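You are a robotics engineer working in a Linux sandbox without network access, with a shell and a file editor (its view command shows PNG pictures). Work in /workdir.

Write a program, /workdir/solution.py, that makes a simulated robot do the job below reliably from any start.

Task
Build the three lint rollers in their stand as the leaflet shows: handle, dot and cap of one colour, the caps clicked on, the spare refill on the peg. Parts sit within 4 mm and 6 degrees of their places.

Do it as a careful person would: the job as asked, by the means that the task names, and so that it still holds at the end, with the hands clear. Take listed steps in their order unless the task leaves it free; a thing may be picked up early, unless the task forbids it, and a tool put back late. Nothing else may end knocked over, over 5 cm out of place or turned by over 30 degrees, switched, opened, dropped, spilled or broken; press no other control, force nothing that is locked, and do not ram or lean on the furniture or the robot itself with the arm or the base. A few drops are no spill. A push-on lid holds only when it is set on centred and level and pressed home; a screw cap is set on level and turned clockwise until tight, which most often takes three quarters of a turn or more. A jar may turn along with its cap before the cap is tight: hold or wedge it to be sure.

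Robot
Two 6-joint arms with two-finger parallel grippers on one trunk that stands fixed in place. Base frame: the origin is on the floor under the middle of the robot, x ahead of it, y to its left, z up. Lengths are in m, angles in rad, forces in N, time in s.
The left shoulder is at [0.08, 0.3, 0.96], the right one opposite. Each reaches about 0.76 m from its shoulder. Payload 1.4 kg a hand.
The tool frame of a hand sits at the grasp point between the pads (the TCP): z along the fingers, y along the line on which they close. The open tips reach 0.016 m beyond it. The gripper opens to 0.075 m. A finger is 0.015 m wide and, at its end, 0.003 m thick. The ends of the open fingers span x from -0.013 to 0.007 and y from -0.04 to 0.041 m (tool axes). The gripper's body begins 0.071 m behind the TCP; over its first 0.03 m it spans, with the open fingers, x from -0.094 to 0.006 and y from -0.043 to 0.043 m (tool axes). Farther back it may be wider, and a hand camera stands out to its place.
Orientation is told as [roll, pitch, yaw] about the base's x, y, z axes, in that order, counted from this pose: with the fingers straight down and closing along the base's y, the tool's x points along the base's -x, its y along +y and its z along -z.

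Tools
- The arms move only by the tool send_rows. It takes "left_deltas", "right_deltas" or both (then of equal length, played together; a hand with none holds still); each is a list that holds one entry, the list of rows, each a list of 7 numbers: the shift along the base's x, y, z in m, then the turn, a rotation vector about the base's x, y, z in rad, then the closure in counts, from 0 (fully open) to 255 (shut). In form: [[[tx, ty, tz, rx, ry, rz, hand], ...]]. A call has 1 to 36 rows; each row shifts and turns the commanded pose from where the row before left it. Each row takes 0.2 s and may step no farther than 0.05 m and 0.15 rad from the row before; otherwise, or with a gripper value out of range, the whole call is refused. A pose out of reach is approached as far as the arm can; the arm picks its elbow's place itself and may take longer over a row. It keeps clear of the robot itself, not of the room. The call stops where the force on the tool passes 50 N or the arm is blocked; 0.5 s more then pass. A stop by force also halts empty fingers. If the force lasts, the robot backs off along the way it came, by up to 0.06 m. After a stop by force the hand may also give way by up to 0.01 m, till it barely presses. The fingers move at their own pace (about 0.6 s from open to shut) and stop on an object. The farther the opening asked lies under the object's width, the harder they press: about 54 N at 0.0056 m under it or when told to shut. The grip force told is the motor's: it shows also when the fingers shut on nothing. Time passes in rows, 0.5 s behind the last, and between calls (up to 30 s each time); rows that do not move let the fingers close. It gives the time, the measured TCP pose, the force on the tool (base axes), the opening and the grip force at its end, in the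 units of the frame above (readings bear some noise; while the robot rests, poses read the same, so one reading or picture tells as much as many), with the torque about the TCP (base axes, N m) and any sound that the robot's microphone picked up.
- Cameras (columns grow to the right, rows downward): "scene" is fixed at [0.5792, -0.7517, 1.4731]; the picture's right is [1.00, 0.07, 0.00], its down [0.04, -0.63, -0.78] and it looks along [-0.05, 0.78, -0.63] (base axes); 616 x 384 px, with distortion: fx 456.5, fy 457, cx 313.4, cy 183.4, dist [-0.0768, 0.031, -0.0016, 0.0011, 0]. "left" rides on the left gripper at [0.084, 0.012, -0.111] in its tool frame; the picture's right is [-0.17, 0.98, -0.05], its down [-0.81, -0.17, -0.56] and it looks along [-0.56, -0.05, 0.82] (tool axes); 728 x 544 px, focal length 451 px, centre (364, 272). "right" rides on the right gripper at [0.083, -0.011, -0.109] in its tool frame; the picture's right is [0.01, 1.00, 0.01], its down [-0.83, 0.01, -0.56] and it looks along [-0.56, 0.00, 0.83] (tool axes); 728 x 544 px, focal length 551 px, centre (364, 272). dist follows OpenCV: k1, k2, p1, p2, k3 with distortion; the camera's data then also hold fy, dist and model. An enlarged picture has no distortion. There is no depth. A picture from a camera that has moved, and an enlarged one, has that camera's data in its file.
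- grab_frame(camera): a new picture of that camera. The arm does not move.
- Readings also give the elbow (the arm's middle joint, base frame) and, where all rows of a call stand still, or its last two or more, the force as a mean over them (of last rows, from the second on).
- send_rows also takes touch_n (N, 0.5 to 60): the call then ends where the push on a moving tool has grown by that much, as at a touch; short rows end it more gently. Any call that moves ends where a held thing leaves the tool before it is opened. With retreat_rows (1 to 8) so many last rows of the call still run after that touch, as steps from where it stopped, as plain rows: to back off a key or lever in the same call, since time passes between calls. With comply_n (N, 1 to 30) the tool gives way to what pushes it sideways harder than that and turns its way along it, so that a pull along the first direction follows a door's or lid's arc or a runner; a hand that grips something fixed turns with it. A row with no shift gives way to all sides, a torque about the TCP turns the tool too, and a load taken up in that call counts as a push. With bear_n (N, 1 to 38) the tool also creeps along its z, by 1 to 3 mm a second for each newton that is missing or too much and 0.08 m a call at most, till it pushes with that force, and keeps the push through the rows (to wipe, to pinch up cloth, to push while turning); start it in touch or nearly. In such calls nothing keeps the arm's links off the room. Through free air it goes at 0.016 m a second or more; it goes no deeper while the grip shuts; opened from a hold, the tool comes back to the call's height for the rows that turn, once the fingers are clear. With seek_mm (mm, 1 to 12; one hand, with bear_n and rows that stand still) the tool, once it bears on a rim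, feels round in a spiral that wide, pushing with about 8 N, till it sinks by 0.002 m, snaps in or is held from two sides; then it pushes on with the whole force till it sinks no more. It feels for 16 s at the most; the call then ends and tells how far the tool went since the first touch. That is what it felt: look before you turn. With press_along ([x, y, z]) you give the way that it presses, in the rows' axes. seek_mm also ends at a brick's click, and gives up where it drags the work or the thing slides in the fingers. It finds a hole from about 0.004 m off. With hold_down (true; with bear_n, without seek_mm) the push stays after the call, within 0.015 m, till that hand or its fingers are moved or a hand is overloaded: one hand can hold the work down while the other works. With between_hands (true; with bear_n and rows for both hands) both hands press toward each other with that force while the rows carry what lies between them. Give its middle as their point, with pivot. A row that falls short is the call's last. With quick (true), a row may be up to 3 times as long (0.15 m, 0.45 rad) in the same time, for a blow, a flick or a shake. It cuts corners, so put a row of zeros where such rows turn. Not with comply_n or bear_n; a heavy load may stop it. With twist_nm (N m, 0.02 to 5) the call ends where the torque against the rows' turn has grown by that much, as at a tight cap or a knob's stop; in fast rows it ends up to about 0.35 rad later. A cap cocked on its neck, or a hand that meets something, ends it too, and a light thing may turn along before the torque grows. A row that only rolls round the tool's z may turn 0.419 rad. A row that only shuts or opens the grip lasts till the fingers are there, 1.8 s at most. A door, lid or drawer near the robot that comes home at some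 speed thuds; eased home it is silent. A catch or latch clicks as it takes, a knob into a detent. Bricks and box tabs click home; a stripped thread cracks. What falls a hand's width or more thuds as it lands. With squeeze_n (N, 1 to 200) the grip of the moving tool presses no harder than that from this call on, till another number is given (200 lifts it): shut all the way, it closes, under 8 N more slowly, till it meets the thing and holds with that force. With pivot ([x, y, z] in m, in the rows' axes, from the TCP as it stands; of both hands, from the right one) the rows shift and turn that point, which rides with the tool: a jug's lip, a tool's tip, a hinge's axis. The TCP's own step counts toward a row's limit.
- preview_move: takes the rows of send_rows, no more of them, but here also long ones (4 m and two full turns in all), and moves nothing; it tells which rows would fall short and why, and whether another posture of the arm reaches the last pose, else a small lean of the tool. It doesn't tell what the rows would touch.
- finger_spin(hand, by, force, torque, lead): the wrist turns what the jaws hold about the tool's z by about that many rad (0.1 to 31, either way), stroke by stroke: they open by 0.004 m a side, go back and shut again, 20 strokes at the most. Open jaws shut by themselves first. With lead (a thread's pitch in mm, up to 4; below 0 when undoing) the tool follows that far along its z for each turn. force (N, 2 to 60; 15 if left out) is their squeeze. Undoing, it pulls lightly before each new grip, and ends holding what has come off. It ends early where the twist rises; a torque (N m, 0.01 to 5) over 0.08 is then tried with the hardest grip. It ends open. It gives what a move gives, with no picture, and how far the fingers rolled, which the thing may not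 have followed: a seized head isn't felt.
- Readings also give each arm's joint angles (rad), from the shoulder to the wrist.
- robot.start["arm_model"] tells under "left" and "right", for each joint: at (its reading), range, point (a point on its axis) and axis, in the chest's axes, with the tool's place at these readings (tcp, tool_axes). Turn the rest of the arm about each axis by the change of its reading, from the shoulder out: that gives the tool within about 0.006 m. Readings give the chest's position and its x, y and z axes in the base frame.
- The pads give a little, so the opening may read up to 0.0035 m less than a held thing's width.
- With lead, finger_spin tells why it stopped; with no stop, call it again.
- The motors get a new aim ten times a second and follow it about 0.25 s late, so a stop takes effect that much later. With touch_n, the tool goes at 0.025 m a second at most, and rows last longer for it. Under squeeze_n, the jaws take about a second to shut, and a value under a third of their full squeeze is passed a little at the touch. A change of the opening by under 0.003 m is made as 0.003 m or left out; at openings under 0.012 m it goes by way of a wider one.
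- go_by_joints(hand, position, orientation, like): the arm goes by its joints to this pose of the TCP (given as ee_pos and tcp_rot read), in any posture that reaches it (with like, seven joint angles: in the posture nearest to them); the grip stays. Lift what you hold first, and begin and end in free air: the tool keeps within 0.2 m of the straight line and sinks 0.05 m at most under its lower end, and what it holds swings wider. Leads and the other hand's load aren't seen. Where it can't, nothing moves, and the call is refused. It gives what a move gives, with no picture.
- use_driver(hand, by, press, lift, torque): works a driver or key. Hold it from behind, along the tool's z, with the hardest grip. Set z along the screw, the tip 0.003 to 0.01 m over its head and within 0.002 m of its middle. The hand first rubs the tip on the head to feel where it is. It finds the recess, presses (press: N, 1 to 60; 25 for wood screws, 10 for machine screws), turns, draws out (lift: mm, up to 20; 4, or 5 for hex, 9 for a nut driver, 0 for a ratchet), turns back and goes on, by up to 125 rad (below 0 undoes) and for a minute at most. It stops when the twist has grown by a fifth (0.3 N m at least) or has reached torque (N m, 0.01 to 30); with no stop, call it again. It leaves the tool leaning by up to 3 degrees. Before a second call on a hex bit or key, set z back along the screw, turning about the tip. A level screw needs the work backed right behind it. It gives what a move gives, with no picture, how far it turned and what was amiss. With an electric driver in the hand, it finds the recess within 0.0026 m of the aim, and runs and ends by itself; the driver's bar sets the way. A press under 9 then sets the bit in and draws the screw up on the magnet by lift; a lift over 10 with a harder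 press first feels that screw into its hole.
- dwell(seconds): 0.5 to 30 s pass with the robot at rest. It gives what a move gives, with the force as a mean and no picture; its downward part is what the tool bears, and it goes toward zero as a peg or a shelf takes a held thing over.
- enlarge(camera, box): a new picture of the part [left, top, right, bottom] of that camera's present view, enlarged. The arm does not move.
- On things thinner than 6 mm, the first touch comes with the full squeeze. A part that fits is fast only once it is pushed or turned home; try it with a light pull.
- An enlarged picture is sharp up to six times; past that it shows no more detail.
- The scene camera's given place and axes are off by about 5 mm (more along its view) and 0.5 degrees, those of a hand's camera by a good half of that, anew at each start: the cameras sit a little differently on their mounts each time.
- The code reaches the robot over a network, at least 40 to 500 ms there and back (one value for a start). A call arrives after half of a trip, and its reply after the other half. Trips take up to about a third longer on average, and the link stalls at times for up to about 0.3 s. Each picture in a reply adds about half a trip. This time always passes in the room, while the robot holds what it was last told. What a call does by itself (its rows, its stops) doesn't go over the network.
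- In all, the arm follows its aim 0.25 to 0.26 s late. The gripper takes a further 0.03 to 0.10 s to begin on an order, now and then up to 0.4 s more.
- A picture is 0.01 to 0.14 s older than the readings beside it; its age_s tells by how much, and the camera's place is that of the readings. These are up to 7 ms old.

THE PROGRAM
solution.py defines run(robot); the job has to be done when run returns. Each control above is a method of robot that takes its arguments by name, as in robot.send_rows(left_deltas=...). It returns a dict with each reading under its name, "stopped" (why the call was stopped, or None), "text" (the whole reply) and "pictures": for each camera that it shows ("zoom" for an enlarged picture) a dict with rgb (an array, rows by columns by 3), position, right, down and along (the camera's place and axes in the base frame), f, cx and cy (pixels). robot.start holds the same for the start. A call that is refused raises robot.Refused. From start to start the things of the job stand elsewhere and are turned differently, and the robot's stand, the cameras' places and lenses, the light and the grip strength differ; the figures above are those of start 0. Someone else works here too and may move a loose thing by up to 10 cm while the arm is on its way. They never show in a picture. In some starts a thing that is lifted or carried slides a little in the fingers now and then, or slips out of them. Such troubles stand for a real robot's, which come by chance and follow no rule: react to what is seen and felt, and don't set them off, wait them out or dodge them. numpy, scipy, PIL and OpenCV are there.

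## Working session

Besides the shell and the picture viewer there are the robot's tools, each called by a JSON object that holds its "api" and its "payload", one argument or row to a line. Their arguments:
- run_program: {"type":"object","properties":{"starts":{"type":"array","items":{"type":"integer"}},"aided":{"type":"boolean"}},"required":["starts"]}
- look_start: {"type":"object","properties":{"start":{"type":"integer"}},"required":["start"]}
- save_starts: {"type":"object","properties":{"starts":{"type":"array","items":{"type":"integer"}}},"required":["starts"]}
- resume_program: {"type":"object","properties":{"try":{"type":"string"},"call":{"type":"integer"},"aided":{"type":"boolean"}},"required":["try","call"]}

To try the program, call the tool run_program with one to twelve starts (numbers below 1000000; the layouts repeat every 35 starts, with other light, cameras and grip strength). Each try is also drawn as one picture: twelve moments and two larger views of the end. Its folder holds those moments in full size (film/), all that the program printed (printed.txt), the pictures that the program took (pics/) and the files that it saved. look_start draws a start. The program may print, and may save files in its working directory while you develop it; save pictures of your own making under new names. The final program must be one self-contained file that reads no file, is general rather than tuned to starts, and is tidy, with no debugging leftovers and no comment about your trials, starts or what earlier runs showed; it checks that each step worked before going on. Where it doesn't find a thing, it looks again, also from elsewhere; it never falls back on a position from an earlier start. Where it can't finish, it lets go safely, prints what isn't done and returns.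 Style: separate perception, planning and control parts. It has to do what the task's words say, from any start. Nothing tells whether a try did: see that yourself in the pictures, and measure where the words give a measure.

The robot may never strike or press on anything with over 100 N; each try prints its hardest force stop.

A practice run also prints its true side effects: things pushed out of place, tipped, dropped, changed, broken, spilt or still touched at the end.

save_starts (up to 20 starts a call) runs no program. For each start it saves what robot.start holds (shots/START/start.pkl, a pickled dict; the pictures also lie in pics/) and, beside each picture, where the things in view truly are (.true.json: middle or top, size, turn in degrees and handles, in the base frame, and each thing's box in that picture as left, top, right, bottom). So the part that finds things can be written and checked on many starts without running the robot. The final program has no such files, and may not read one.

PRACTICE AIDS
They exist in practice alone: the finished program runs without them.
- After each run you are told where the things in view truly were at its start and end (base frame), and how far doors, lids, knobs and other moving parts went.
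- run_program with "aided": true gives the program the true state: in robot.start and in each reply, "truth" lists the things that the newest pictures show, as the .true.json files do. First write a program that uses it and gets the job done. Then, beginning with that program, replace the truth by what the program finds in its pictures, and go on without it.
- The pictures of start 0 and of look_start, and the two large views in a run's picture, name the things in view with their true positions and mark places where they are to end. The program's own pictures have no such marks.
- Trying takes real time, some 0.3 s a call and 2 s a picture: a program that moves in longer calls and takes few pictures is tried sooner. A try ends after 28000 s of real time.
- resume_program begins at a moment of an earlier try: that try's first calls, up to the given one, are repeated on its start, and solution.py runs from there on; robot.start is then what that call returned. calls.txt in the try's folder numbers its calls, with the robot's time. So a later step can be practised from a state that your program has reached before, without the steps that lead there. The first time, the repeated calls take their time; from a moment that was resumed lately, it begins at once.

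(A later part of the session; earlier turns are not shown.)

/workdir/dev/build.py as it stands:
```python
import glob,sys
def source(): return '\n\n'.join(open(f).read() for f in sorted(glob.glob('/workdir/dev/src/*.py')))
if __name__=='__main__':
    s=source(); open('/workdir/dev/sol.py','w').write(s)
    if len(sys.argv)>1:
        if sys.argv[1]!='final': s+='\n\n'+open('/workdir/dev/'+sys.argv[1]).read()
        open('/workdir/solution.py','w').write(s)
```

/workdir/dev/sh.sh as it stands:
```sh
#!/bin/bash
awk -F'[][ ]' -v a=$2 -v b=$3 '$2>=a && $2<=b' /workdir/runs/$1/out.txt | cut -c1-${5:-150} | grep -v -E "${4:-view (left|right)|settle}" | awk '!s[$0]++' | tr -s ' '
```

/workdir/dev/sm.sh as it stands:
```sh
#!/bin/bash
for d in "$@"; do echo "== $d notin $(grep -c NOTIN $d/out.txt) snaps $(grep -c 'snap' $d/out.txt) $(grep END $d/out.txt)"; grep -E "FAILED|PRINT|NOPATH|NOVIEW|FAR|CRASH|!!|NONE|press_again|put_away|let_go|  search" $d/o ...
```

{"api": "run_program", "payload": {
  "starts": [219,220,223,246,249,251,252,256,259,264,269,274],
  "aided": true
}}

```text
start 219: the program ran to its end; ended at 1898 s after 597 calls; force stops 0; side effects: none; picture: runs/031_start219/film.png
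truly, at the start (base frame, m): orange roller handle middle [0.516, 0.127, 0.775], turned -95.0 degrees; roller drum middle [0.445, -0.214, 0.798], turned 142.0 degrees; lint refill middle [0.383, -0.384, 0.798], turned 164.0 degrees; teal roller handle middle [0.53, 0.269, 0.775], turned -95.0 degrees; roller drum middle [0.621, -0.292, 0.798], turned 33.0 degrees; lint refill middle [0.439, -0.363, 0.798], turned 90.0 degrees; blue roller handle middle [0.523, 0.198, 0.775], turned -95.0 degrees; roller drum middle [0.727, -0.257, 0.764], turned -88.0 degrees; lint refill middle [0.536, -0.281, 0.798], turned -77.0 degrees; lint refill middle [0.563, -0.352, 0.798], turned -53.0 degrees; orange end cap middle [0.421, 0.03, 0.758], turned -76.0 degrees; teal end cap middle [0.626, -0.125, 0.758], turned 56.0 degrees; blue end cap middle [0.443, -0.019, 0.758], turned -87.0 degrees; folded blue t-shirt middle [0.457, -0.546, 0.774]; folded blue t-shirt middle [0.45, -0.542, 0.754]; roller parts board middle [0.519, -0.05, 0.76], turned -95.0 degrees
truly, at the end (base frame, m): orange roller handle middle [0.562, 0.046, 0.861], turned 146.0 degrees; lint refill middle [0.543, -0.152, 0.809], turned 85.0 degrees; teal roller handle middle [0.556, -0.02, 0.861], turned -132.0 degrees; lint refill middle [0.548, -0.087, 0.904], turned 35.0 degrees; blue roller handle middle [0.549, -0.086, 0.861], turned -91.0 degrees; lint refill middle [0.562, 0.046, 0.904], turned -9.0 degrees; lint refill middle [0.555, -0.021, 0.904], turned 2.0 degrees; orange end cap middle [0.562, 0.046, 0.96], turned -107.0 degrees; teal end cap middle [0.556, -0.02, 0.96], turned 169.0 degrees; blue end cap middle [0.549, -0.086, 0.96], turned -88.0 degrees; label middle [0.576, 0.432,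 0.82], turned -95.0 degrees; folded blue t-shirt middle [0.457, -0.546, 0.774]; folded blue t-shirt middle [0.45, -0.542, 0.754]; label feeder middle [0.631, 0.427, 0.782], turned -95.0 degrees; roller stand middle [0.547, -0.052, 0.777], turned -96.0 degrees
truly, parts that move: dispatch carton front flap turns from -90 (shut) to 60 (open) degrees: 6 at the start, 6 to 6 on the way, 6 at the end

start 220: the program ran to its end; ended at 2210 s after 709 calls; force stops 0; side effects: none; picture: runs/031_start220/film.png
truly, at the start (base frame, m): orange roller handle middle [0.566, 0.075, 0.778], turned -94.0 degrees; roller drum middle [0.513, -0.348, 0.801], turned 113.0 degrees; lint refill middle [0.519, -0.272, 0.801], turned 44.0 degrees; teal roller handle middle [0.571, 0.146, 0.778], turned -94.0 degrees; roller drum middle [0.633, -0.282, 0.801], turned 67.0 degrees; lint refill middle [0.466, -0.427, 0.801], turned -129.0 degrees; blue roller handle middle [0.576, 0.217, 0.778], turned -94.0 degrees; roller drum middle [0.719, -0.466, 0.795], turned 78.0 degrees; lint refill middle [0.586, -0.415, 0.801], turned 53.0 degrees; lint refill middle [0.732, -0.326, 0.798], turned 78.0 degrees; orange end cap middle [0.721, -0.191, 0.76], turned -64.0 degrees; teal end cap middle [0.475, -0.104, 0.761], turned 7.0 degrees; blue end cap middle [0.477, 0.03, 0.761], turned 18.0 degrees; folded blue t-shirt middle [0.533, -0.597, 0.777]; folded blue t-shirt middle [0.527, -0.592, 0.757]; roller parts board middle [0.573, -0.103, 0.763], turned -94.0 degrees
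truly, at the end (base frame, m): orange roller handle middle [0.615, -0.006, 0.864], turned -101.0 degrees; lint refill middle [0.604, -0.139, 0.908], turned 87.0 degrees; teal roller handle middle [0.61, -0.072, 0.864], turned -77.0 degrees; lint refill middle [0.601, -0.205, 0.812], turned -43.0 degrees; blue roller handle middle [0.605, -0.139, 0.864], turned -39.0 degrees; lint refill middle [0.609, -0.071, 0.908], turned 95.0 degrees; lint refill middle [0.615, -0.005, 0.908], turned 108.0 degrees; orange end cap middle [0.615, -0.006, 0.964], turned -55.0 degrees; teal end cap middle [0.61, -0.072, 0.964], turned 29.0 degrees; blue end cap middle [0.605, -0.139, 0.964], turned -1.0 degrees; label middle [0.619, 0.38, 0.823], turned -94.0 degrees

start 223: the program ran to its end; ended at 1942 s after 630 calls; force stops 0; side effects: none; picture: runs/031_start223/film.png
truly, at the start (base frame, m): orange roller handle middle [0.512, 0.21, 0.772], turned -94.0 degrees; roller drum middle [0.5, -0.379, 0.795], turned 148.0 degrees; lint refill middle [0.366, -0.27, 0.795], turned 131.0 degrees; teal roller handle middle [0.507, 0.139, 0.772], turned -94.0 degrees; roller drum middle [0.426, -0.294, 0.795], turned 30.0 degrees; lint refill middle [0.407, -0.35, 0.795], turned 17.0 degrees; blue roller handle middle [0.517, 0.282, 0.772], turned -94.0 degrees; roller drum middle [0.55, -0.257, 0.795], turned -112.0 degrees; lint refill middle [0.668, -0.265, 0.792], turned -5.0 degrees; lint refill middle [0.63, -0.328, 0.795], turned -131.0 degrees; orange end cap middle [0.659, -0.17, 0.754], turned 164.0 degrees; teal end cap middle [0.446, 0.055, 0.755], turned -78.0 degrees; blue end cap middle [0.427, -0.011, 0.755], turned 25.0 degrees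; folded blue t-shirt middle [0.521, -0.539, 0.77]; folded blue t-shirt middle [0.513, -0.535, 0.751]; dispatch carton front flap middle [0.322, -0.703, 0.704], turned to 6.0 degrees (shut -90.0, open 60.0)
truly, at the end (base frame, m): orange roller handle middle [0.554, 0.059, 0.858], turned -64.0 degrees; lint refill middle [0.554, 0.058, 0.902], turned 174.0 degrees; teal roller handle middle [0.55, -0.008, 0.858], turned -82.0 degrees; lint refill middle [0.545, -0.074, 0.902], turned 129.0 degrees; blue roller handle middle [0.545, -0.075, 0.858], turned -131.0 degrees; lint refill middle [0.549, -0.009, 0.902], turned 11.0 degrees; lint refill middle [0.541, -0.141, 0.806], turned -64.0 degrees; orange end cap middle [0.554, 0.059, 0.958], turned 164.0 degrees; teal end cap middle [0.55, -0.008, 0.958], turned -44.0 degrees; blue end cap middle [0.545, -0.075, 0.958], turned 21.0 degrees; label middle [0.558, 0.444, 0.817], turned -94.0 degrees; folded blue t-shirt middle [0.521, -0.539, 0.77]; label feeder middle [0.613, 0.44, 0.779], turned -94.0 degrees; folded blue t-shirt middle [0.513, -0.535, 0.751]
truly, parts that move: dispatch carton front flap turns from -90 (shut) to 60 (open) degrees: 6 at the start, 6 to 6 on the way, 6 at the end

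start 246: the program ran to its end; ended at 2133 s after 653 calls; force stops 0; side effects: none; picture: runs/031_start246/film.png
truly, at the start (base frame, m): orange roller handle middle [0.554, 0.097, 0.765], turned -89.0 degrees; roller drum middle [0.46, -0.414, 0.791], turned -148.0 degrees; lint refill middle [0.363, -0.514, 0.791], turned 54.0 degrees; teal roller handle middle [0.538, 0.014, 0.767], turned -97.0 degrees; roller drum middle [0.52, -0.379, 0.791], turned 122.0 degrees; lint refill middle [0.491, -0.497, 0.791], turned 22.0 degrees; blue roller handle middle [0.555, 0.16, 0.767], turned -97.0 degrees; roller drum middle [0.622, -0.421, 0.791], turned 176.0 degrees; lint refill middle [0.53, -0.449, 0.791], turned 18.0 degrees; lint refill middle [0.645, -0.454, 0.791], turned -89.0 degrees; orange end cap middle [0.412, -0.309, 0.749], turned -31.0 degrees; teal end cap middle [0.487, -0.072, 0.749], turned -78.0 degrees; blue end cap middle [0.483, -0.144, 0.749], turned -46.0 degrees; label middle [0.604, 0.312, 0.811], turned -97.0 degrees; folded blue t-shirt middle [0.485, -0.671, 0.765]; roller parts board middle [0.537, -0.168, 0.751], turned -97.0 degrees
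truly, at the end (base frame, m): orange roller handle middle [0.583, -0.07, 0.856], turned -89.0 degrees; roller drum middle [0.582, -0.07, 0.9], turned -78.0 degrees; lint refill middle [0.566, -0.206, 0.9], turned 39.0 degrees; teal roller handle middle [0.575, -0.138, 0.856], turned -72.0 degrees; lint refill middle [0.559, -0.274, 0.802], turned -58.0 degrees; blue roller handle middle [0.567, -0.206, 0.856], turned -132.0 degrees; roller drum middle [0.575, -0.138, 0.9], turned -117.0 degrees; lint refill middle [0.574, -0.138, 0.9], turned 75.0 degrees; lint refill middle [0.582, -0.07, 0.9], turned -40.0 degrees; orange end cap middle [0.583, -0.07, 0.958], turned -76.0 degrees; teal end cap middle [0.575, -0.138, 0.958], turned -92.0 degrees; blue end cap middle [0.567, -0.206, 0.958], turned -46.0 degrees; label middle [0.604, 0.312, 0.811], turned -97.0 degrees; roller stand middle [0.566, -0.172, 0.769], turned -97.0 degrees; roller parts board middle [0.537, -0.168, 0.751], turned -97.0 degrees; label feeder middle [0.659, 0.306, 0.773], turned -97.0 degrees

start 249: the program ran to its end; ended at 3054 s after 861 calls; force stops 0; side effects: refill on the floor; picture: runs/031_start249/film.png
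truly, at the start (base frame, m): orange roller handle middle [0.53, 0.069, 0.764], turned -96.0 degrees; roller drum middle [0.621, -0.471, 0.787], turned 92.0 degrees; lint refill middle [0.379, -0.405, 0.787], turned 60.0 degrees; teal roller handle middle [0.538, 0.14, 0.764], turned -96.0 degrees; roller drum middle [0.505, -0.345, 0.787], turned -87.0 degrees; lint refill middle [0.385, -0.332, 0.787], turned -103.0 degrees; blue roller handle middle [0.546, 0.211, 0.764], turned -96.0 degrees; roller drum middle [0.605, -0.365, 0.787], turned 59.0 degrees; lint refill middle [0.517, -0.419, 0.787], turned -140.0 degrees; lint refill middle [0.6, -0.435, 0.787], turned 173.0 degrees; orange end cap middle [0.445, -0.249, 0.747], turned 142.0 degrees; teal end cap middle [0.45, -0.083, 0.747], turned -174.0 degrees; blue end cap middle [0.44, 0.017, 0.747], turned -5.0 degrees; label middle [0.595, 0.372, 0.809], turned -96.0 degrees; dispatch carton front flap middle [0.246, -0.744, 0.718], turned to 6.0 degrees (shut -90.0, open 60.0); folded blue t-shirt middle [0.55, -0.612, 0.762]
truly, at the end (base frame, m): orange roller handle middle [0.575, -0.013, 0.85], turned -51.0 degrees; lint refill middle [0.558, -0.145, 0.894], turned -11.0 degrees; teal roller handle middle [0.567, -0.079, 0.85], turned -73.0 degrees; lint refill middle [0.567, -0.08, 0.894], turned -89.0 degrees; blue roller handle middle [0.559, -0.145, 0.85], turned -99.0 degrees; lint refill middle [0.574, -0.014, 0.894], turned -124.0 degrees; orange end cap middle [0.575, -0.013, 0.95], turned 111.0 degrees; teal end cap middle [0.567, -0.079, 0.95], turned -174.0 degrees; blue end cap middle [0.559, -0.145, 0.95], turned -29.0 degrees; label middle [0.595, 0.372, 0.809], turned -96.0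 degrees; roller stand middle [0.558, -0.112, 0.766], turned -96.0 degrees
truly, parts that move: dispatch carton front flap turns from -90 (shut) to 60 (open) degrees: 6 at the start, 6 to 6 on the way, 6 at the end

start 251: the program ran to its end; ended at 1677 s after 565 calls; force stops 0; side effects: none; picture: runs/031_start251/film.png
truly, at the start (base frame, m): orange roller handle middle [0.499, 0.257, 0.772], turned -94.0 degrees; roller drum middle [0.533, -0.285, 0.796], turned 106.0 degrees; lint refill middle [0.489, -0.342, 0.796], turned -38.0 degrees; teal roller handle middle [0.494, 0.183, 0.772], turned -94.0 degrees; roller drum middle [0.61, -0.263, 0.796], turned 97.0 degrees; lint refill middle [0.543, -0.21, 0.796], turned -77.0 degrees; blue roller handle middle [0.508, 0.324, 0.769], turned -100.0 degrees; lint refill middle [0.458, -0.21, 0.796], turned -160.0 degrees; lint refill middle [0.627, -0.317, 0.796], turned 104.0 degrees; orange end cap middle [0.389, -0.071, 0.754], turned 56.0 degrees; teal end cap middle [0.394, 0.044, 0.754], turned -126.0 degrees; blue end cap middle [0.445, 0.107, 0.754], turned 31.0 degrees; folded blue t-shirt middle [0.457, -0.507, 0.769]; folded blue t-shirt middle [0.451, -0.502, 0.75]; roller parts board middle [0.501, -0.003, 0.756], turned -94.0 degrees; label middle [0.548, 0.48, 0.816], turned -94.0 degrees
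truly, at the end (base frame, m): orange roller handle middle [0.543, 0.099, 0.862], turned 168.0 degrees; lint refill middle [0.529, -0.109, 0.808], turned -47.0 degrees; teal roller handle middle [0.538, 0.03, 0.862], turned -74.0 degrees; lint refill middle [0.532, -0.04, 0.907], turned -57.0 degrees; blue roller handle middle [0.533, -0.039, 0.862], turned -109.0 degrees; lint refill middle [0.541, 0.1, 0.907], turned -128.0 degrees; lint refill middle [0.539, 0.028, 0.907], turned 155.0 degrees; orange end cap middle [0.543, 0.099, 0.966], turned 94.0 degrees; teal end cap middle [0.538, 0.029, 0.966], turned -133.0 degrees; blue end cap middle [0.533, -0.039, 0.966], turned 24.0 degrees; label middle [0.548, 0.48, 0.816], turned -94.0 degrees; folded blue t-shirt middle [0.457, -0.507, 0.769]; folded blue t-shirt middle [0.451, -0.502, 0.75]; label feeder middle [0.603, 0.476, 0.777], turned -94.0 degrees

start 252: the program ran to its end; ended at 1844 s after 632 calls; force stops 0; side effects: none; picture: runs/031_start252/film.png
truly, at the start (base frame, m): orange roller handle middle [0.532, 0.172, 0.768], turned -89.0 degrees; roller drum middle [0.732, -0.289, 0.786], turned -164.0 degrees; lint refill middle [0.481, -0.331, 0.792], turned 166.0 degrees; teal roller handle middle [0.534, 0.1, 0.768], turned -89.0 degrees; roller drum middle [0.45, -0.423, 0.792], turned 118.0 degrees; lint refill middle [0.544, -0.401, 0.792], turned 76.0 degrees; blue roller handle middle [0.546, 0.234, 0.766], turned -96.0 degrees; roller drum middle [0.618, -0.251, 0.792], turned 106.0 degrees; lint refill middle [0.538, -0.249, 0.792], turned 15.0 degrees; lint refill middle [0.652, -0.352, 0.792], turned 66.0 degrees; orange end cap middle [0.456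, 0.039, 0.751], turned 102.0 degrees; teal end cap middle [0.665, -0.179, 0.751], turned 87.0 degrees; blue end cap middle [0.454, -0.075, 0.751], turned -151.0 degrees; folded blue t-shirt middle [0.574, -0.582, 0.767]; folded blue t-shirt middle [0.569, -0.575, 0.747]; roller parts board middle [0.558, -0.078, 0.753], turned -89.0 degrees
truly, at the end (base frame, m): orange roller handle middle [0.59, 0.024, 0.856], turned -79.0 degrees; lint refill middle [0.595, -0.178, 0.803], turned 159.0 degrees; teal roller handle middle [0.591, -0.044, 0.856], turned -68.0 degrees; lint refill middle [0.59, 0.024, 0.9], turned 96.0 degrees; blue roller handle middle [0.593, -0.111, 0.856], turned -112.0 degrees; lint refill middle [0.592, -0.112, 0.9], turned 21.0 degrees; lint refill middle [0.592, -0.043, 0.9], turned 84.0 degrees; orange end cap middle [0.59, 0.024, 0.957], turned 87.0 degrees; teal end cap middle [0.591, -0.044, 0.957], turned 80.0 degrees; blue end cap middle [0.593, -0.111, 0.957], turned -151.0 degrees; label middle [0.557, 0.407, 0.813], turned -89.0 degrees; label feeder middle [0.612, 0.408, 0.775], turned -89.0 degrees

start 256: the program ran to its end; ended at 1999 s after 616 calls; force stops 0; side effects: none; picture: runs/031_start256/film.png
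truly, at the start (base frame, m): orange roller handle middle [0.4, 0.171, 0.772], turned -83.0 degrees; roller drum middle [0.381, -0.178, 0.795], turned 78.0 degrees; lint refill middle [0.552, -0.338, 0.795], turned 170.0 degrees; teal roller handle middle [0.391, 0.241, 0.772], turned -83.0 degrees; roller drum middle [0.406, -0.263, 0.795], turned -34.0 degrees; lint refill middle [0.636, -0.22, 0.792], turned 84.0 degrees; blue roller handle middle [0.388, 0.319, 0.77], turned -77.0 degrees; roller drum middle [0.526, -0.193, 0.795], turned 88.0 degrees; lint refill middle [0.35, -0.35, 0.795], turned 78.0 degrees; lint refill middle [0.492, -0.317, 0.795], turned 122.0 degrees; orange end cap middle [0.361, 0.006, 0.756], turned 136.0 degrees; teal end cap middle [0.331, -0.104, 0.756], turned -144.0 degrees; blue end cap middle [0.364, 0.087, 0.756], turned -136.0 degrees; label middle [0.394, 0.483, 0.818], turned -83.0 degrees; folded blue t-shirt middle [0.497, -0.492, 0.772]; folded blue t-shirt middle [0.492, -0.486, 0.752]
truly, at the end (base frame, m): orange roller handle middle [0.461, 0.102, 0.857], turned -71.0 degrees; lint refill middle [0.484, -0.094, 0.806], turned -64.0 degrees; teal roller handle middle [0.468, 0.037, 0.857], turned -98.0 degrees; lint refill middle [0.46, 0.101, 0.9], turned 122.0 degrees; blue roller handle middle [0.475, -0.029, 0.857], turned -116.0 degrees; lint refill middle [0.474, -0.029, 0.9], turned 109.0 degrees; lint refill middle [0.467, 0.037, 0.9], turned 132.0 degrees; orange end cap middle [0.461, 0.102, 0.956], turned 136.0 degrees; teal end cap middle [0.468, 0.037, 0.956], turned -127.0 degrees; blue end cap middle [0.475, -0.029, 0.956], turned -152.0 degrees; label middle [0.394, 0.483, 0.818], turned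 -83.0 degrees; label feeder middle [0.448, 0.49, 0.78], turned -83.0 degrees; folded blue t-shirt middle [0.497, -0.492, 0.772]; folded blue t-shirt middle [0.492, -0.486, 0.752]; lint roller leaflet middle [0.697, 0.286, 0.875], turned -85.0 degrees

start 259: the program ran to its end; ended at 2235 s after 649 calls; force stops 0; side effects: none; picture: runs/031_start259/film.png
truly, at the start (base frame, m): orange roller handle middle [0.425, 0.284, 0.76], turned -90.0 degrees; roller drum middle [0.332, -0.219, 0.783], turned 22.0 degrees; lint refill middle [0.427, -0.369, 0.783], turned -108.0 degrees; teal roller handle middle [0.426, 0.144, 0.76], turned -90.0 degrees; roller drum middle [0.412, -0.292, 0.783], turned 87.0 degrees; lint refill middle [0.32, -0.365, 0.783], turned -100.0 degrees; blue roller handle middle [0.425, 0.214, 0.76], turned -90.0 degrees; roller drum middle [0.342, -0.265, 0.783], turned -24.0 degrees; lint refill middle [0.472, -0.276, 0.783], turned -55.0 degrees; lint refill middle [0.553, -0.366, 0.783], turned 126.0 degrees; orange end cap middle [0.354, 0.084, 0.744], turned -123.0 degrees; teal end cap middle [0.575, -0.073, 0.744], turned 121.0 degrees; blue end cap middle [0.348, -0.036, 0.744], turned 33.0 degrees; roller stand middle [0.475, -0.029, 0.763], turned -90.0 degrees; roller parts board middle [0.447, -0.029, 0.746], turned -90.0 degrees; label middle [0.453, 0.456, 0.806], turned -90.0 degrees
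truly, at the end (base frame, m): orange roller handle middle [0.478, 0.069, 0.845], turned -50.0 degrees; lint refill middle [0.479, -0.06, 0.888], turned -3.0 degrees; teal roller handle middle [0.479, 0.004, 0.845], turned -86.0 degrees; lint refill middle [0.479, 0.004, 0.888], turned -60.0 degrees; blue roller handle middle [0.48, -0.061, 0.845], turned -110.0 degrees; lint refill middle [0.479, 0.069, 0.888], turned 30.0 degrees; lint refill middle [0.48, -0.126, 0.794], turned 133.0 degrees; orange end cap middle [0.478, 0.069, 0.943], turned -115.0 degrees; teal end cap middle [0.479, 0.004, 0.943], turned 69.0 degrees; blue end cap middle [0.48, -0.061, 0.943], turned 65.0 degrees; label middle [0.453, 0.456, 0.806], turned -90.0 degrees; label feeder middle [0.508, 0.457, 0.768], turned -90.0 degrees; folded blue t-shirt middle [0.488, -0.523, 0.76]; folded blue t-shirt middle [0.482, -0.517, 0.74]; roller stand middle [0.475, -0.029, 0.763], turned -90.0 degrees; roller parts board middle [0.447, -0.029, 0.746], turned -90.0 degrees

start 264: the program ran to its end; ended at 1963 s after 602 calls; force stops 0; side effects: none; picture: runs/031_start264/film.png
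truly, at the start (base frame, m): orange roller handle middle [0.533, 0.138, 0.764], turned -94.0 degrees; roller drum middle [0.491, -0.326, 0.788], turned -121.0 degrees; lint refill middle [0.388, -0.428, 0.788], turned 164.0 degrees; teal roller handle middle [0.528, 0.063, 0.764], turned -94.0 degrees; roller drum middle [0.655, -0.361, 0.788], turned 130.0 degrees; lint refill middle [0.474, -0.46, 0.788], turned -56.0 degrees; blue roller handle middle [0.55, 0.199, 0.762], turned -103.0 degrees; roller drum middle [0.666, -0.448, 0.788], turned -171.0 degrees; lint refill middle [0.56, -0.442, 0.788], turned -80.0 degrees; lint refill middle [0.6, -0.333, 0.788], turned 55.0 degrees; orange end cap middle [0.472, -0.142, 0.746], turned 103.0 degrees; teal end cap middle [0.461, -0.083, 0.746], turned 89.0 degrees; blue end cap middle [0.46, 0.004, 0.746], turned 86.0 degrees; folded blue t-shirt middle [0.479, -0.614, 0.761]; folded blue t-shirt middle [0.473, -0.608, 0.742]; roller parts board middle [0.536, -0.122, 0.748], turned -94.0 degrees
truly, at the end (base frame, m): orange roller handle middle [0.578, -0.02, 0.854], turned 66.0 degrees; lint refill middle [0.567, -0.159, 0.899], turned 123.0 degrees; teal roller handle middle [0.573, -0.089, 0.854], turned -80.0 degrees; lint refill middle [0.574, -0.09, 0.899], turned -78.0 degrees; blue roller handle middle [0.568, -0.158, 0.854], turned -129.0 degrees; lint refill middle [0.564, -0.228, 0.8], turned 115.0 degrees; lint refill middle [0.579, -0.02, 0.899], turned 77.0 degrees; orange end cap middle [0.578, -0.02, 0.958], turned 133.0 degrees; teal end cap middle [0.573, -0.089, 0.958], turned -138.0 degrees; blue end cap middle [0.568, -0.158, 0.958], turned 65.0 degrees; label middle [0.58, 0.362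, 0.808], turned -94.0 degrees; label feeder middle [0.634, 0.358, 0.77], turned -94.0 degrees; roller stand middle [0.566, -0.123, 0.766], turned -94.0 degrees; roller parts board middle [0.536, -0.121, 0.748], turned -94.0 degrees

start 269: the program ran to its end; ended at 1703 s after 572 calls; force stops 0; side effects: none; picture: runs/031_start269/film.png
truly, at the start (base frame, m): orange roller handle middle [0.531, 0.173, 0.772], turned -94.0 degrees; roller drum middle [0.414, -0.258, 0.796], turned -154.0 degrees; lint refill middle [0.39, -0.379, 0.796], turned -132.0 degrees; teal roller handle middle [0.526, 0.099, 0.772], turned -94.0 degrees; roller drum middle [0.588, -0.324, 0.796], turned 112.0 degrees; lint refill middle [0.462, -0.428, 0.796], turned 175.0 degrees; blue roller handle middle [0.535, 0.247, 0.772], turned -94.0 degrees; roller drum middle [0.638, -0.363, 0.796], turned -134.0 degrees; lint refill middle [0.538, -0.394, 0.796], turned 76.0 degrees; lint refill middle [0.504, -0.296, 0.796], turned 83.0 degrees; orange end cap middle [0.447, 0.044, 0.754], turned 160.0 degrees; teal end cap middle [0.655, -0.283, 0.754], turned 145.0 degrees; blue end cap middle [0.466, -0.037, 0.754], turned -2.0 degrees; folded blue t-shirt middle [0.472, -0.583, 0.77]; folded blue t-shirt middle [0.465, -0.577, 0.75]; label middle [0.576, 0.399, 0.816], turned -94.0 degrees
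truly, at the end (base frame, m): orange roller handle middle [0.575, 0.017, 0.861], turned -77.0 degrees; lint refill middle [0.564, -0.189, 0.808], turned -140.0 degrees; teal roller handle middle [0.571, -0.052, 0.861], turned -98.0 degrees; lint refill middle [0.566, -0.121, 0.906], turned 152.0 degrees; blue roller handle middle [0.567, -0.121, 0.861], turned -97.0 degrees; lint refill middle [0.575, 0.017, 0.906], turned 161.0 degrees; lint refill middle [0.57, -0.053, 0.906], turned 138.0 degrees; orange end cap middle [0.575, 0.017, 0.965], turned 159.0 degrees; teal end cap middle [0.571, -0.052, 0.965], turned 149.0 degrees; blue end cap middle [0.567, -0.121, 0.965], turned -9.0 degrees; label middle [0.576, 0.399, 0.816], turned -94.0 degrees; label feeder middle [0.631, 0.395, 0.778], turned -94.0 degrees; folded blue t-shirt middle [0.472, -0.583, 0.77]
truly, parts that move: mailer right inner wall turns from 90 (shut) to 0 (open) degrees: -0 at the start, -0 to -0 on the way, -0 at the end

start 274: the program ran to its end; ended at 2173 s after 654 calls; force stops 0; side effects: none; picture: runs/031_start274/film.png
truly, at the start (base frame, m): orange roller handle middle [0.421, 0.083, 0.778], turned -96.0 degrees; roller drum middle [0.448, -0.412, 0.801], turned 32.0 degrees; lint refill middle [0.281, -0.417, 0.801], turned -34.0 degrees; teal roller handle middle [0.428, 0.152, 0.778], turned -96.0 degrees; roller drum middle [0.281, -0.333, 0.801], turned 140.0 degrees; lint refill middle [0.348, -0.411, 0.801], turned 69.0 degrees; blue roller handle middle [0.435, 0.229, 0.776], turned -90.0 degrees; roller drum middle [0.382, -0.279, 0.801], turned -56.0 degrees; lint refill middle [0.328, -0.354, 0.801], turned 108.0 degrees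; lint refill middle [0.517, -0.371, 0.801], turned -11.0 degrees; orange end cap middle [0.303, -0.228, 0.762], turned 81.0 degrees; teal end cap middle [0.312, -0.081, 0.762], turned -21.0 degrees; blue end cap middle [0.339, 0.025, 0.762], turned -138.0 degrees; folded blue t-shirt middle [0.393, -0.602, 0.778]; folded blue t-shirt middle [0.386, -0.597, 0.758]; roller parts board middle [0.423, -0.091, 0.763], turned -96.0 degrees
truly, at the end (base frame, m): orange roller handle middle [0.466, 0.003, 0.863], turned -80.0 degrees; lint refill middle [0.447, -0.192, 0.812], turned -56.0 degrees; teal roller handle middle [0.459, -0.062, 0.863], turned -137.0 degrees; lint refill middle [0.453, -0.128, 0.905], turned 55.0 degrees; blue roller handle middle [0.453, -0.127, 0.863], turned -112.0 degrees; lint refill middle [0.465, 0.003, 0.905], turned -152.0 degrees; lint refill middle [0.459, -0.062, 0.905], turned 47.0 degrees; orange end cap middle [0.466, 0.003, 0.961], turned 120.0 degrees; teal end cap middle [0.459, -0.062, 0.961], turned -81.0 degrees; blue end cap middle [0.453, -0.127, 0.961], turned -153.0 degrees; label middle [0.483, 0.39, 0.824], turned -96.0 degrees; label feeder middle [0.538, 0.385, 0.786], turned -96.0 degrees; roller stand middle [0.451, -0.094, 0.78], turned -96.0 degrees; roller parts board middle [0.423, -0.091, 0.763], turned -96.0 degrees; folded blue t-shirt middle [0.393, -0.602, 0.778]; folded blue t-shirt middle [0.386, -0.597, 0.758]
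```

```bash
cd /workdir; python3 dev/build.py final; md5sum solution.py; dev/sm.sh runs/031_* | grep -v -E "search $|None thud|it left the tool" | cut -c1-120
```

```text
87cb33d230972b161959d45d626d119b  solution.py
== runs/031_start219 notin 0 snaps 3 [597 1898s] END real 3743 cpu 208 done 13 MB 266
[103 351s] !! DROPPED 0 at [-8. 10. 27.]
[277 922s] !! DROPPED 5 at [-0. -3. 29.]
[391 1288s] !! DROPPED 8 at [ -8. -28.  24.]
[482 1557s] !! DROPPED 10 at [-8.  3. 28.]
== runs/031_start220 notin 5 snaps 3 [709 2210s] END real 4710 cpu 310 done 13 MB 259
[158 522s] !! DROPPED 2 at [-5. -3. 27.]
[340 1091s] !! DROPPED 5 at [-5. -3. 30.]
[366 1168s] !! stopped in row 6 (right hand): the held thing left the tool; the commanded pose is now the measured one N
[367 1169s] PRINT the right arm stopped (stopped in row 6 (right hand): the held thing left the tool; the commanded pose
[368 1172s] PRINT the right drum: the drum slipped out of the fingers
[458 1466s] !! DROPPED 7 at [ -9. -10.  17.]
[535 1708s] PRINT the left cap: the cap has shifted
[554 1773s] !! DROPPED 9 at [-7. 11. 18.]
== runs/031_start223 notin 0 snaps 3 [630 1942s] END real 3712 cpu 226 done 13 MB 247
[136 430s] !! DROPPED 1 at [-8.  3. 23.]
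[288 906s] !! DROPPED 5 at [ -9. -18.  11.]
[373 1175s] !! DROPPED 7 at [-8.  4. 27.]
[495 1533s] !! DROPPED 10 at [-9.  9. 13.]
== runs/031_start246 notin 0 snaps 3 [653 2133s] END real 3907 cpu 294 done 13 MB 365
[184 639s] !! DROPPED 2 at [-8. -4. 26.]
[240 836s] !! DROPPED 3 at [-7. 12. 20.]
[394 1342s] !! DROPPED 7 at [-8.  4. 32.]
[539 1794s] !! DROPPED 10 at [-15.   8.  17.]
== runs/031_start249 notin 0 snaps 3 [861 3053s] END real 6070 cpu 1537 done 12 MB 420
[143 489s] !! DROPPED 2 at [-2. -4. 25.]
[274 935s]     travel right 2 [ -5.9  -6.2 -17. ] FAR
[287 964s] !! DROPPED 5 at [  9. -32.  17.]
[334 1112s] PRINT the left refill: no longer in place: refill
[477 1662s] !! DROPPED 8 at [-5. -1. 36.]
[729 2509s] PRINT the spare refill: its part is nowhere to be seen
[729 2509s] FAILED the spare refill
[791 2750s] PRINT the spare refill: its part is nowhere to be seen
[791 2750s] FAILED the spare refill
[853 2990s] PRINT the spare refill: its part is nowhere to be seen
[853 2990s] FAILED the spare refill
== runs/031_start251 notin 0 snaps 3 [565 1677s] END real 3290 cpu 169 done 13 MB 257
[76 242s] !! DROPPED 0 at [-7. 19. 15.]
[223 684s] !! DROPPED 4 at [ -9. -12.  20.]
[365 1118s] !! DROPPED 8 at [-7. -2. 18.]
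[517 1529s] !! DROPPED 12 at [ -8. -20.  11.]
== runs/031_start252 notin 0 snaps 3 [632 1844s] END real 3571 cpu 182 done 13 MB 231
[164 497s] !! DROPPED 2 at [-8. -3. 26.]
[255 785s] !! DROPPED 4 at [-8.  0. 11.]
[401 1217s] !! DROPPED 8 at [-7. -3. 19.]
[487 1454s] PRINT the middle cap: no longer in place: cap
[545 1605s] !! DROPPED 11 at [-7. -3. 23.]
== runs/031_start256 notin 0 snaps 3 [616 1998s] END real 3763 cpu 218 done 13 MB 254
[110 372s] !! DROPPED 1 at [ 0.  3. 24.]
[256 864s] !! DROPPED 5 at [-9. -5. 17.]
[377 1256s] !! DROPPED 8 at [ -1. -26.  13.]
[400 1322s] !! stopped in row 14 (right hand): the held thing left the tool; the commanded pose is now the measured one 
[401 1323s] PRINT the right arm stopped (stopped in row 14 (right hand): the held thing left the tool; the commanded pos
[402 1326s] PRINT the right refill: the refill slipped out of the fingers
[564 1816s] !! DROPPED 12 at [ -9. -18.  11.]
== runs/031_start259 notin 0 snaps 3 [649 2235s] END real 4130 cpu 271 done 13 MB 254
[71 253s] PRINT no longer in place: cap
[117 421s] !! DROPPED 0 at [-8. 10. 23.]
[268 953s] !! DROPPED 4 at [-8.  3. 22.]
[357 1253s] !! DROPPED 6 at [ -8. -15.  16.]
[378 1328s] !! stopped in row 10 (right hand): the held thing left the tool; the commanded pose is now the measured one 
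[379 1329s] PRINT the right arm stopped (stopped in row 10 (right hand): the held thing left the tool; the commanded pos
[380 1332s] PRINT the left refill: the refill slipped out of the fingers
[567 1972s] !! DROPPED 11 at [-5. -3. 27.]
== runs/031_start264 notin 0 snaps 3 [602 1963s] END real 3783 cpu 264 done 13 MB 281
[76 260s] !! DROPPED 0 at [-7. 18. 16.]
[220 721s] !! DROPPED 4 at [ -7. -20.  13.]
[332 1089s] !! DROPPED 7 at [-7.  4. 14.]
[482 1598s] !! DROPPED 10 at [-10.   3.  10.]
== runs/031_start269 notin 0 snaps 3 [572 1703s] END real 3191 cpu 157 done 13 MB 287
[139 430s] !! DROPPED 2 at [-8. 20. 15.]
[195 599s] !! DROPPED 3 at [-7. 10. 32.]
[345 1055s] !! DROPPED 7 at [ -8. -16.  11.]
[461 1394s] !! DROPPED 10 at [-8.  2. 27.]
== runs/031_start274 notin 0 snaps 3 [654 2173s] END real 4087 cpu 358 done 13 MB 301
[110 372s] !! DROPPED 1 at [-8. 10. 20.]
[317 1091s] !! DROPPED 5 at [-5. -3. 30.]
[375 1292s] !! DROPPED 6 at [-8.  2. 17.]
[496 1690s] !! DROPPED 9 at [-8.  3. 14.]
```

```bash
cd /workdir; for a in "031_start220 350 368" "031_start256 387 402" "031_start259 367 380" "030_start212 390 405" "030_start220 288 303"; do echo "== $a"; dev/sh.sh $a "travel|view|found|pic scene" 130; done
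```

```text
== 031_start220 350 368
[350 1121s] pic right s0 h8 h10 r1 r2 r3 r4 d7 c11 c13
[352 1127s] plan d15 right cost 4.4 take 2.7 put 0.9 pitch -6 h -34 rel 0.012 GOAL
[357 1146s] pic right s0 d15 c11 c13 MOVED d15:2.8mm,0.2d c13:3.1mm,1.5d
[357 1146s] grasp 
[358 1150s] slide [-0.4 -1.9 -4.2] F [-3.0, -1.4, -2.4]
[359 1150s] pic right s0 h10 d15 c11 c13
[360 1154s] settle [-0.1 1.5 0.4]
[361 1158s] slide [2.9 0.1 5.4] F [0.3, 0.6, -0.2]
[362 1158s] pic right s0 d15 c11 c13
[364 1164s] settle [-0.6 -0.6 -0.7]
[365 1166s] close 0.0341 36.6
[366 1168s] !! stopped in row 6 (right hand): the held thing left the tool; the commanded pose is now the measured one None
[367 1169s] PRINT the right arm stopped (stopped in row 6 (right hand): the held thing left the tool; the commanded pose is now th
[368 1172s] slide [ 0.7 -0.2 4. ] F [-4.8, -3.2, -1.3]
[368 1172s] PRINT the right drum: the drum slipped out of the fingers
[368 1172s] search 
== 031_start256 387 402
[388 1287s] plan r16 right cost 3.7 take 0.2 put 3.4 pitch 42 h 32 rel 0.045 GOAL
[392 1299s] pic right r16
[392 1299s] grasp 
[393 1304s] slide [1.9 1.3 1.4] F [0.3, 1.1, -0.7]
[394 1304s] pic right r16
[395 1308s] settle [-1. 0.2 -1. ]
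[396 1312s] slide [-0.7 0.5 1.5] F [-0.7, -0.4, 0.4]
[397 1312s] pic right r16
[398 1316s] settle [-0.1 -0.9 -1.2]
[399 1318s] close 0.0434 16.2
[400 1322s] !! stopped in row 14 (right hand): the held thing left the tool; the commanded pose is now the measured one thud
[401 1323s] PRINT the right arm stopped (stopped in row 14 (right hand): the held thing left the tool; the commanded pose is now t
[402 1326s] slide [-0.9 1.2 -2.5] F [1.2, -0.1, 0.5]
[402 1326s] PRINT the right refill: the refill slipped out of the fingers
[402 1326s] search 
== 031_start259 367 380
[368 1287s] plan r17 right cost 3.6 take 0.2 put 3.3 pitch 18 h 30 rel 0.045 GOAL
[372 1312s] pic right r1 r17 c14
[372 1312s] grasp 
[373 1317s] slide [-1.7 -1.2 1.3] F [-1.1, 0.3, 1.3]
[374 1317s] pic right r1 r17 c14
[374 1317s] settle [-1.2 -0.6 3. ]
[375 1322s] slide [ 1.4 0. -0.1] F [1.1, 1.1, 0.0]
[376 1322s] pic right r1 r17 c14
[376 1322s] settle [1.3 0.7 2. ]
[377 1325s] close 0.0432 15.9
[378 1328s] !! stopped in row 10 (right hand): the held thing left the tool; the commanded pose is now the measured one None
[379 1329s] PRINT the right arm stopped (stopped in row 10 (right hand): the held thing left the tool; the commanded pose is now t
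[380 1332s] slide [-2.1 -0.9 -2.2] F [-0.8, -0.4, -0.1]
[380 1332s] PRINT the left refill: the refill slipped out of the fingers
[380 1332s] search 
== 030_start212 390 405
[390 1280s] slide [1.2 1.5 1.4] F [-1.9, -1.5, -1.8]
[391 1280s] pic left s0 h7 h8 r1 r3 r4 d13 d16
[391 1280s] offset [ 0.3 -0. -0.1] sunk 97.4
[391 1280s] DONE the left refill
[391 1280s] FILL the middle refill
[391 1280s] plan r2 right cost 3.4 take 0.1 put 3.3 pitch 36 h 33 rel 0.045 GOAL
[395 1292s] pic right 
[395 1292s] grasp 
[396 1296s] slide [0.4 0.9 3.2] F [-0.8, 0.2, 0.5]
[397 1296s] pic right r2
[397 1296s] settle [0.4 0.8 5.2]
[398 1300s] slide [ 2. -0.2 2. ] F [-0.7, 0.3, 0.6]
[399 1300s] pic right r1
[401 1307s] settle [-1.2 -0.1 -1.4]
[402 1309s] close 0.0448 17.2
[403 1312s] !! stopped in row 7 (right hand): the held thing left the tool; the commanded pose is now the measured one None
[404 1313s] PRINT the right arm stopped (stopped in row 7 (right hand): the held thing left the tool; the commanded pose is now th
[405 1317s] slide [-0.9 -0.1 -4.5] F [1.1, -0.1, -1.5]
[405 1317s] PRINT the middle refill: the refill slipped out of the fingers
[405 1317s] search 
== 030_start220 288 303
[288 980s] slide [ 2.7 1.6 -0.8] F [0.5, 0.2, -0.2]
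[289 980s] pic left h8 h9 r2 r3 r4 d5 d7 c12
[289 980s] offset [-0. 0. -0.1] sunk 103.1
[289 980s] DONE the middle drum
[289 980s] FILL the left refill
[289 980s] plan r4 right cost 3.6 take 0.2 put 3.3 pitch 12 h 31 rel 0.045 GOAL
[293 990s] pic right 
[293 990s] grasp 
[294 996s] slide [-1.8 -0.3 -0.7] F [-2.1, 0.4, 0.1]
[295 996s] pic right r4
[295 996s] settle [-1.8 0.8 1.3]
[296 1000s] slide [ 1.1 -1.8 -0.6] F [-2.6, -0.2, 0.3]
[297 1000s] pic right r4
[299 1006s] settle [-0.1 -0.9 -1.1]
[300 1009s] close 0.0439 16.1
[301 1014s] !! stopped in row 20 (right hand): the held thing left the tool; the commanded pose is now the measured one thud
[302 1015s] PRINT the right arm stopped (stopped in row 20 (right hand): the held thing left the tool; the commanded pose is now t
[303 1018s] slide [-1. 1.1 -5.4] F [0.8, -0.1, 0.2]
[303 1018s] PRINT the left refill: the refill slipped out of the fingers
[303 1018s] search 
```

```bash
cd /workdir; diff -r dev/src dev/src_031 && python3 dev/build.py final; md5sum solution.py; wc -l solution.py; awk 'length>120' solution.py | wc -l; grep -n -E "open\(|truth|pickle|sys\.|os\.|workdir|TODO|start[ _]?[0-9]" solution.py | grep -v -E "driver.open|self.open|def open"; python3 -m pyflakes solution.py 2>&1 | head; sed -n 1,30p solution.py
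```

```text
87cb33d230972b161959d45d626d119b  solution.py
2324 solution.py
0
python3.13: No module named pyflakes
"""Builds three lint rollers in their stand and puts the spare refill on the peg.

Geometry    poses, the arms' kinematics and the shapes of the kit and the hand.
Perception  fits the shapes' outlines to the pictures. One Kalman filter holds the places of all parts
            together with the errors of the arms and cameras.
Planning    chooses grips, places to regrip, viewpoints and paths that keep clear of everything.
Control     drives the soft joints to true poses and presses with a given force.
Skills      look about, and take, pass on, set down and fit a part.
Job         takes the leaflet's steps in their order and checks each of them.
"""
import itertools
from dataclasses import dataclass, field, replace

import cv2
import numpy as np
from scipy.spatial.transform import Rotation

# ======================================================================================================
# Geometry
# ======================================================================================================

MM = 0.001
DEG = np.pi / 180
X, Y, Z = np.eye(3)
FINGERS_DOWN = np.diag([-1.0, 1.0, -1.0])
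SIDES = ("left", "right")
JOINTS = [0, 1, 3, 4, 5, 6]  # the readings list seven joints, of which the third is fixed
FULL_OPENING = 0.075
```

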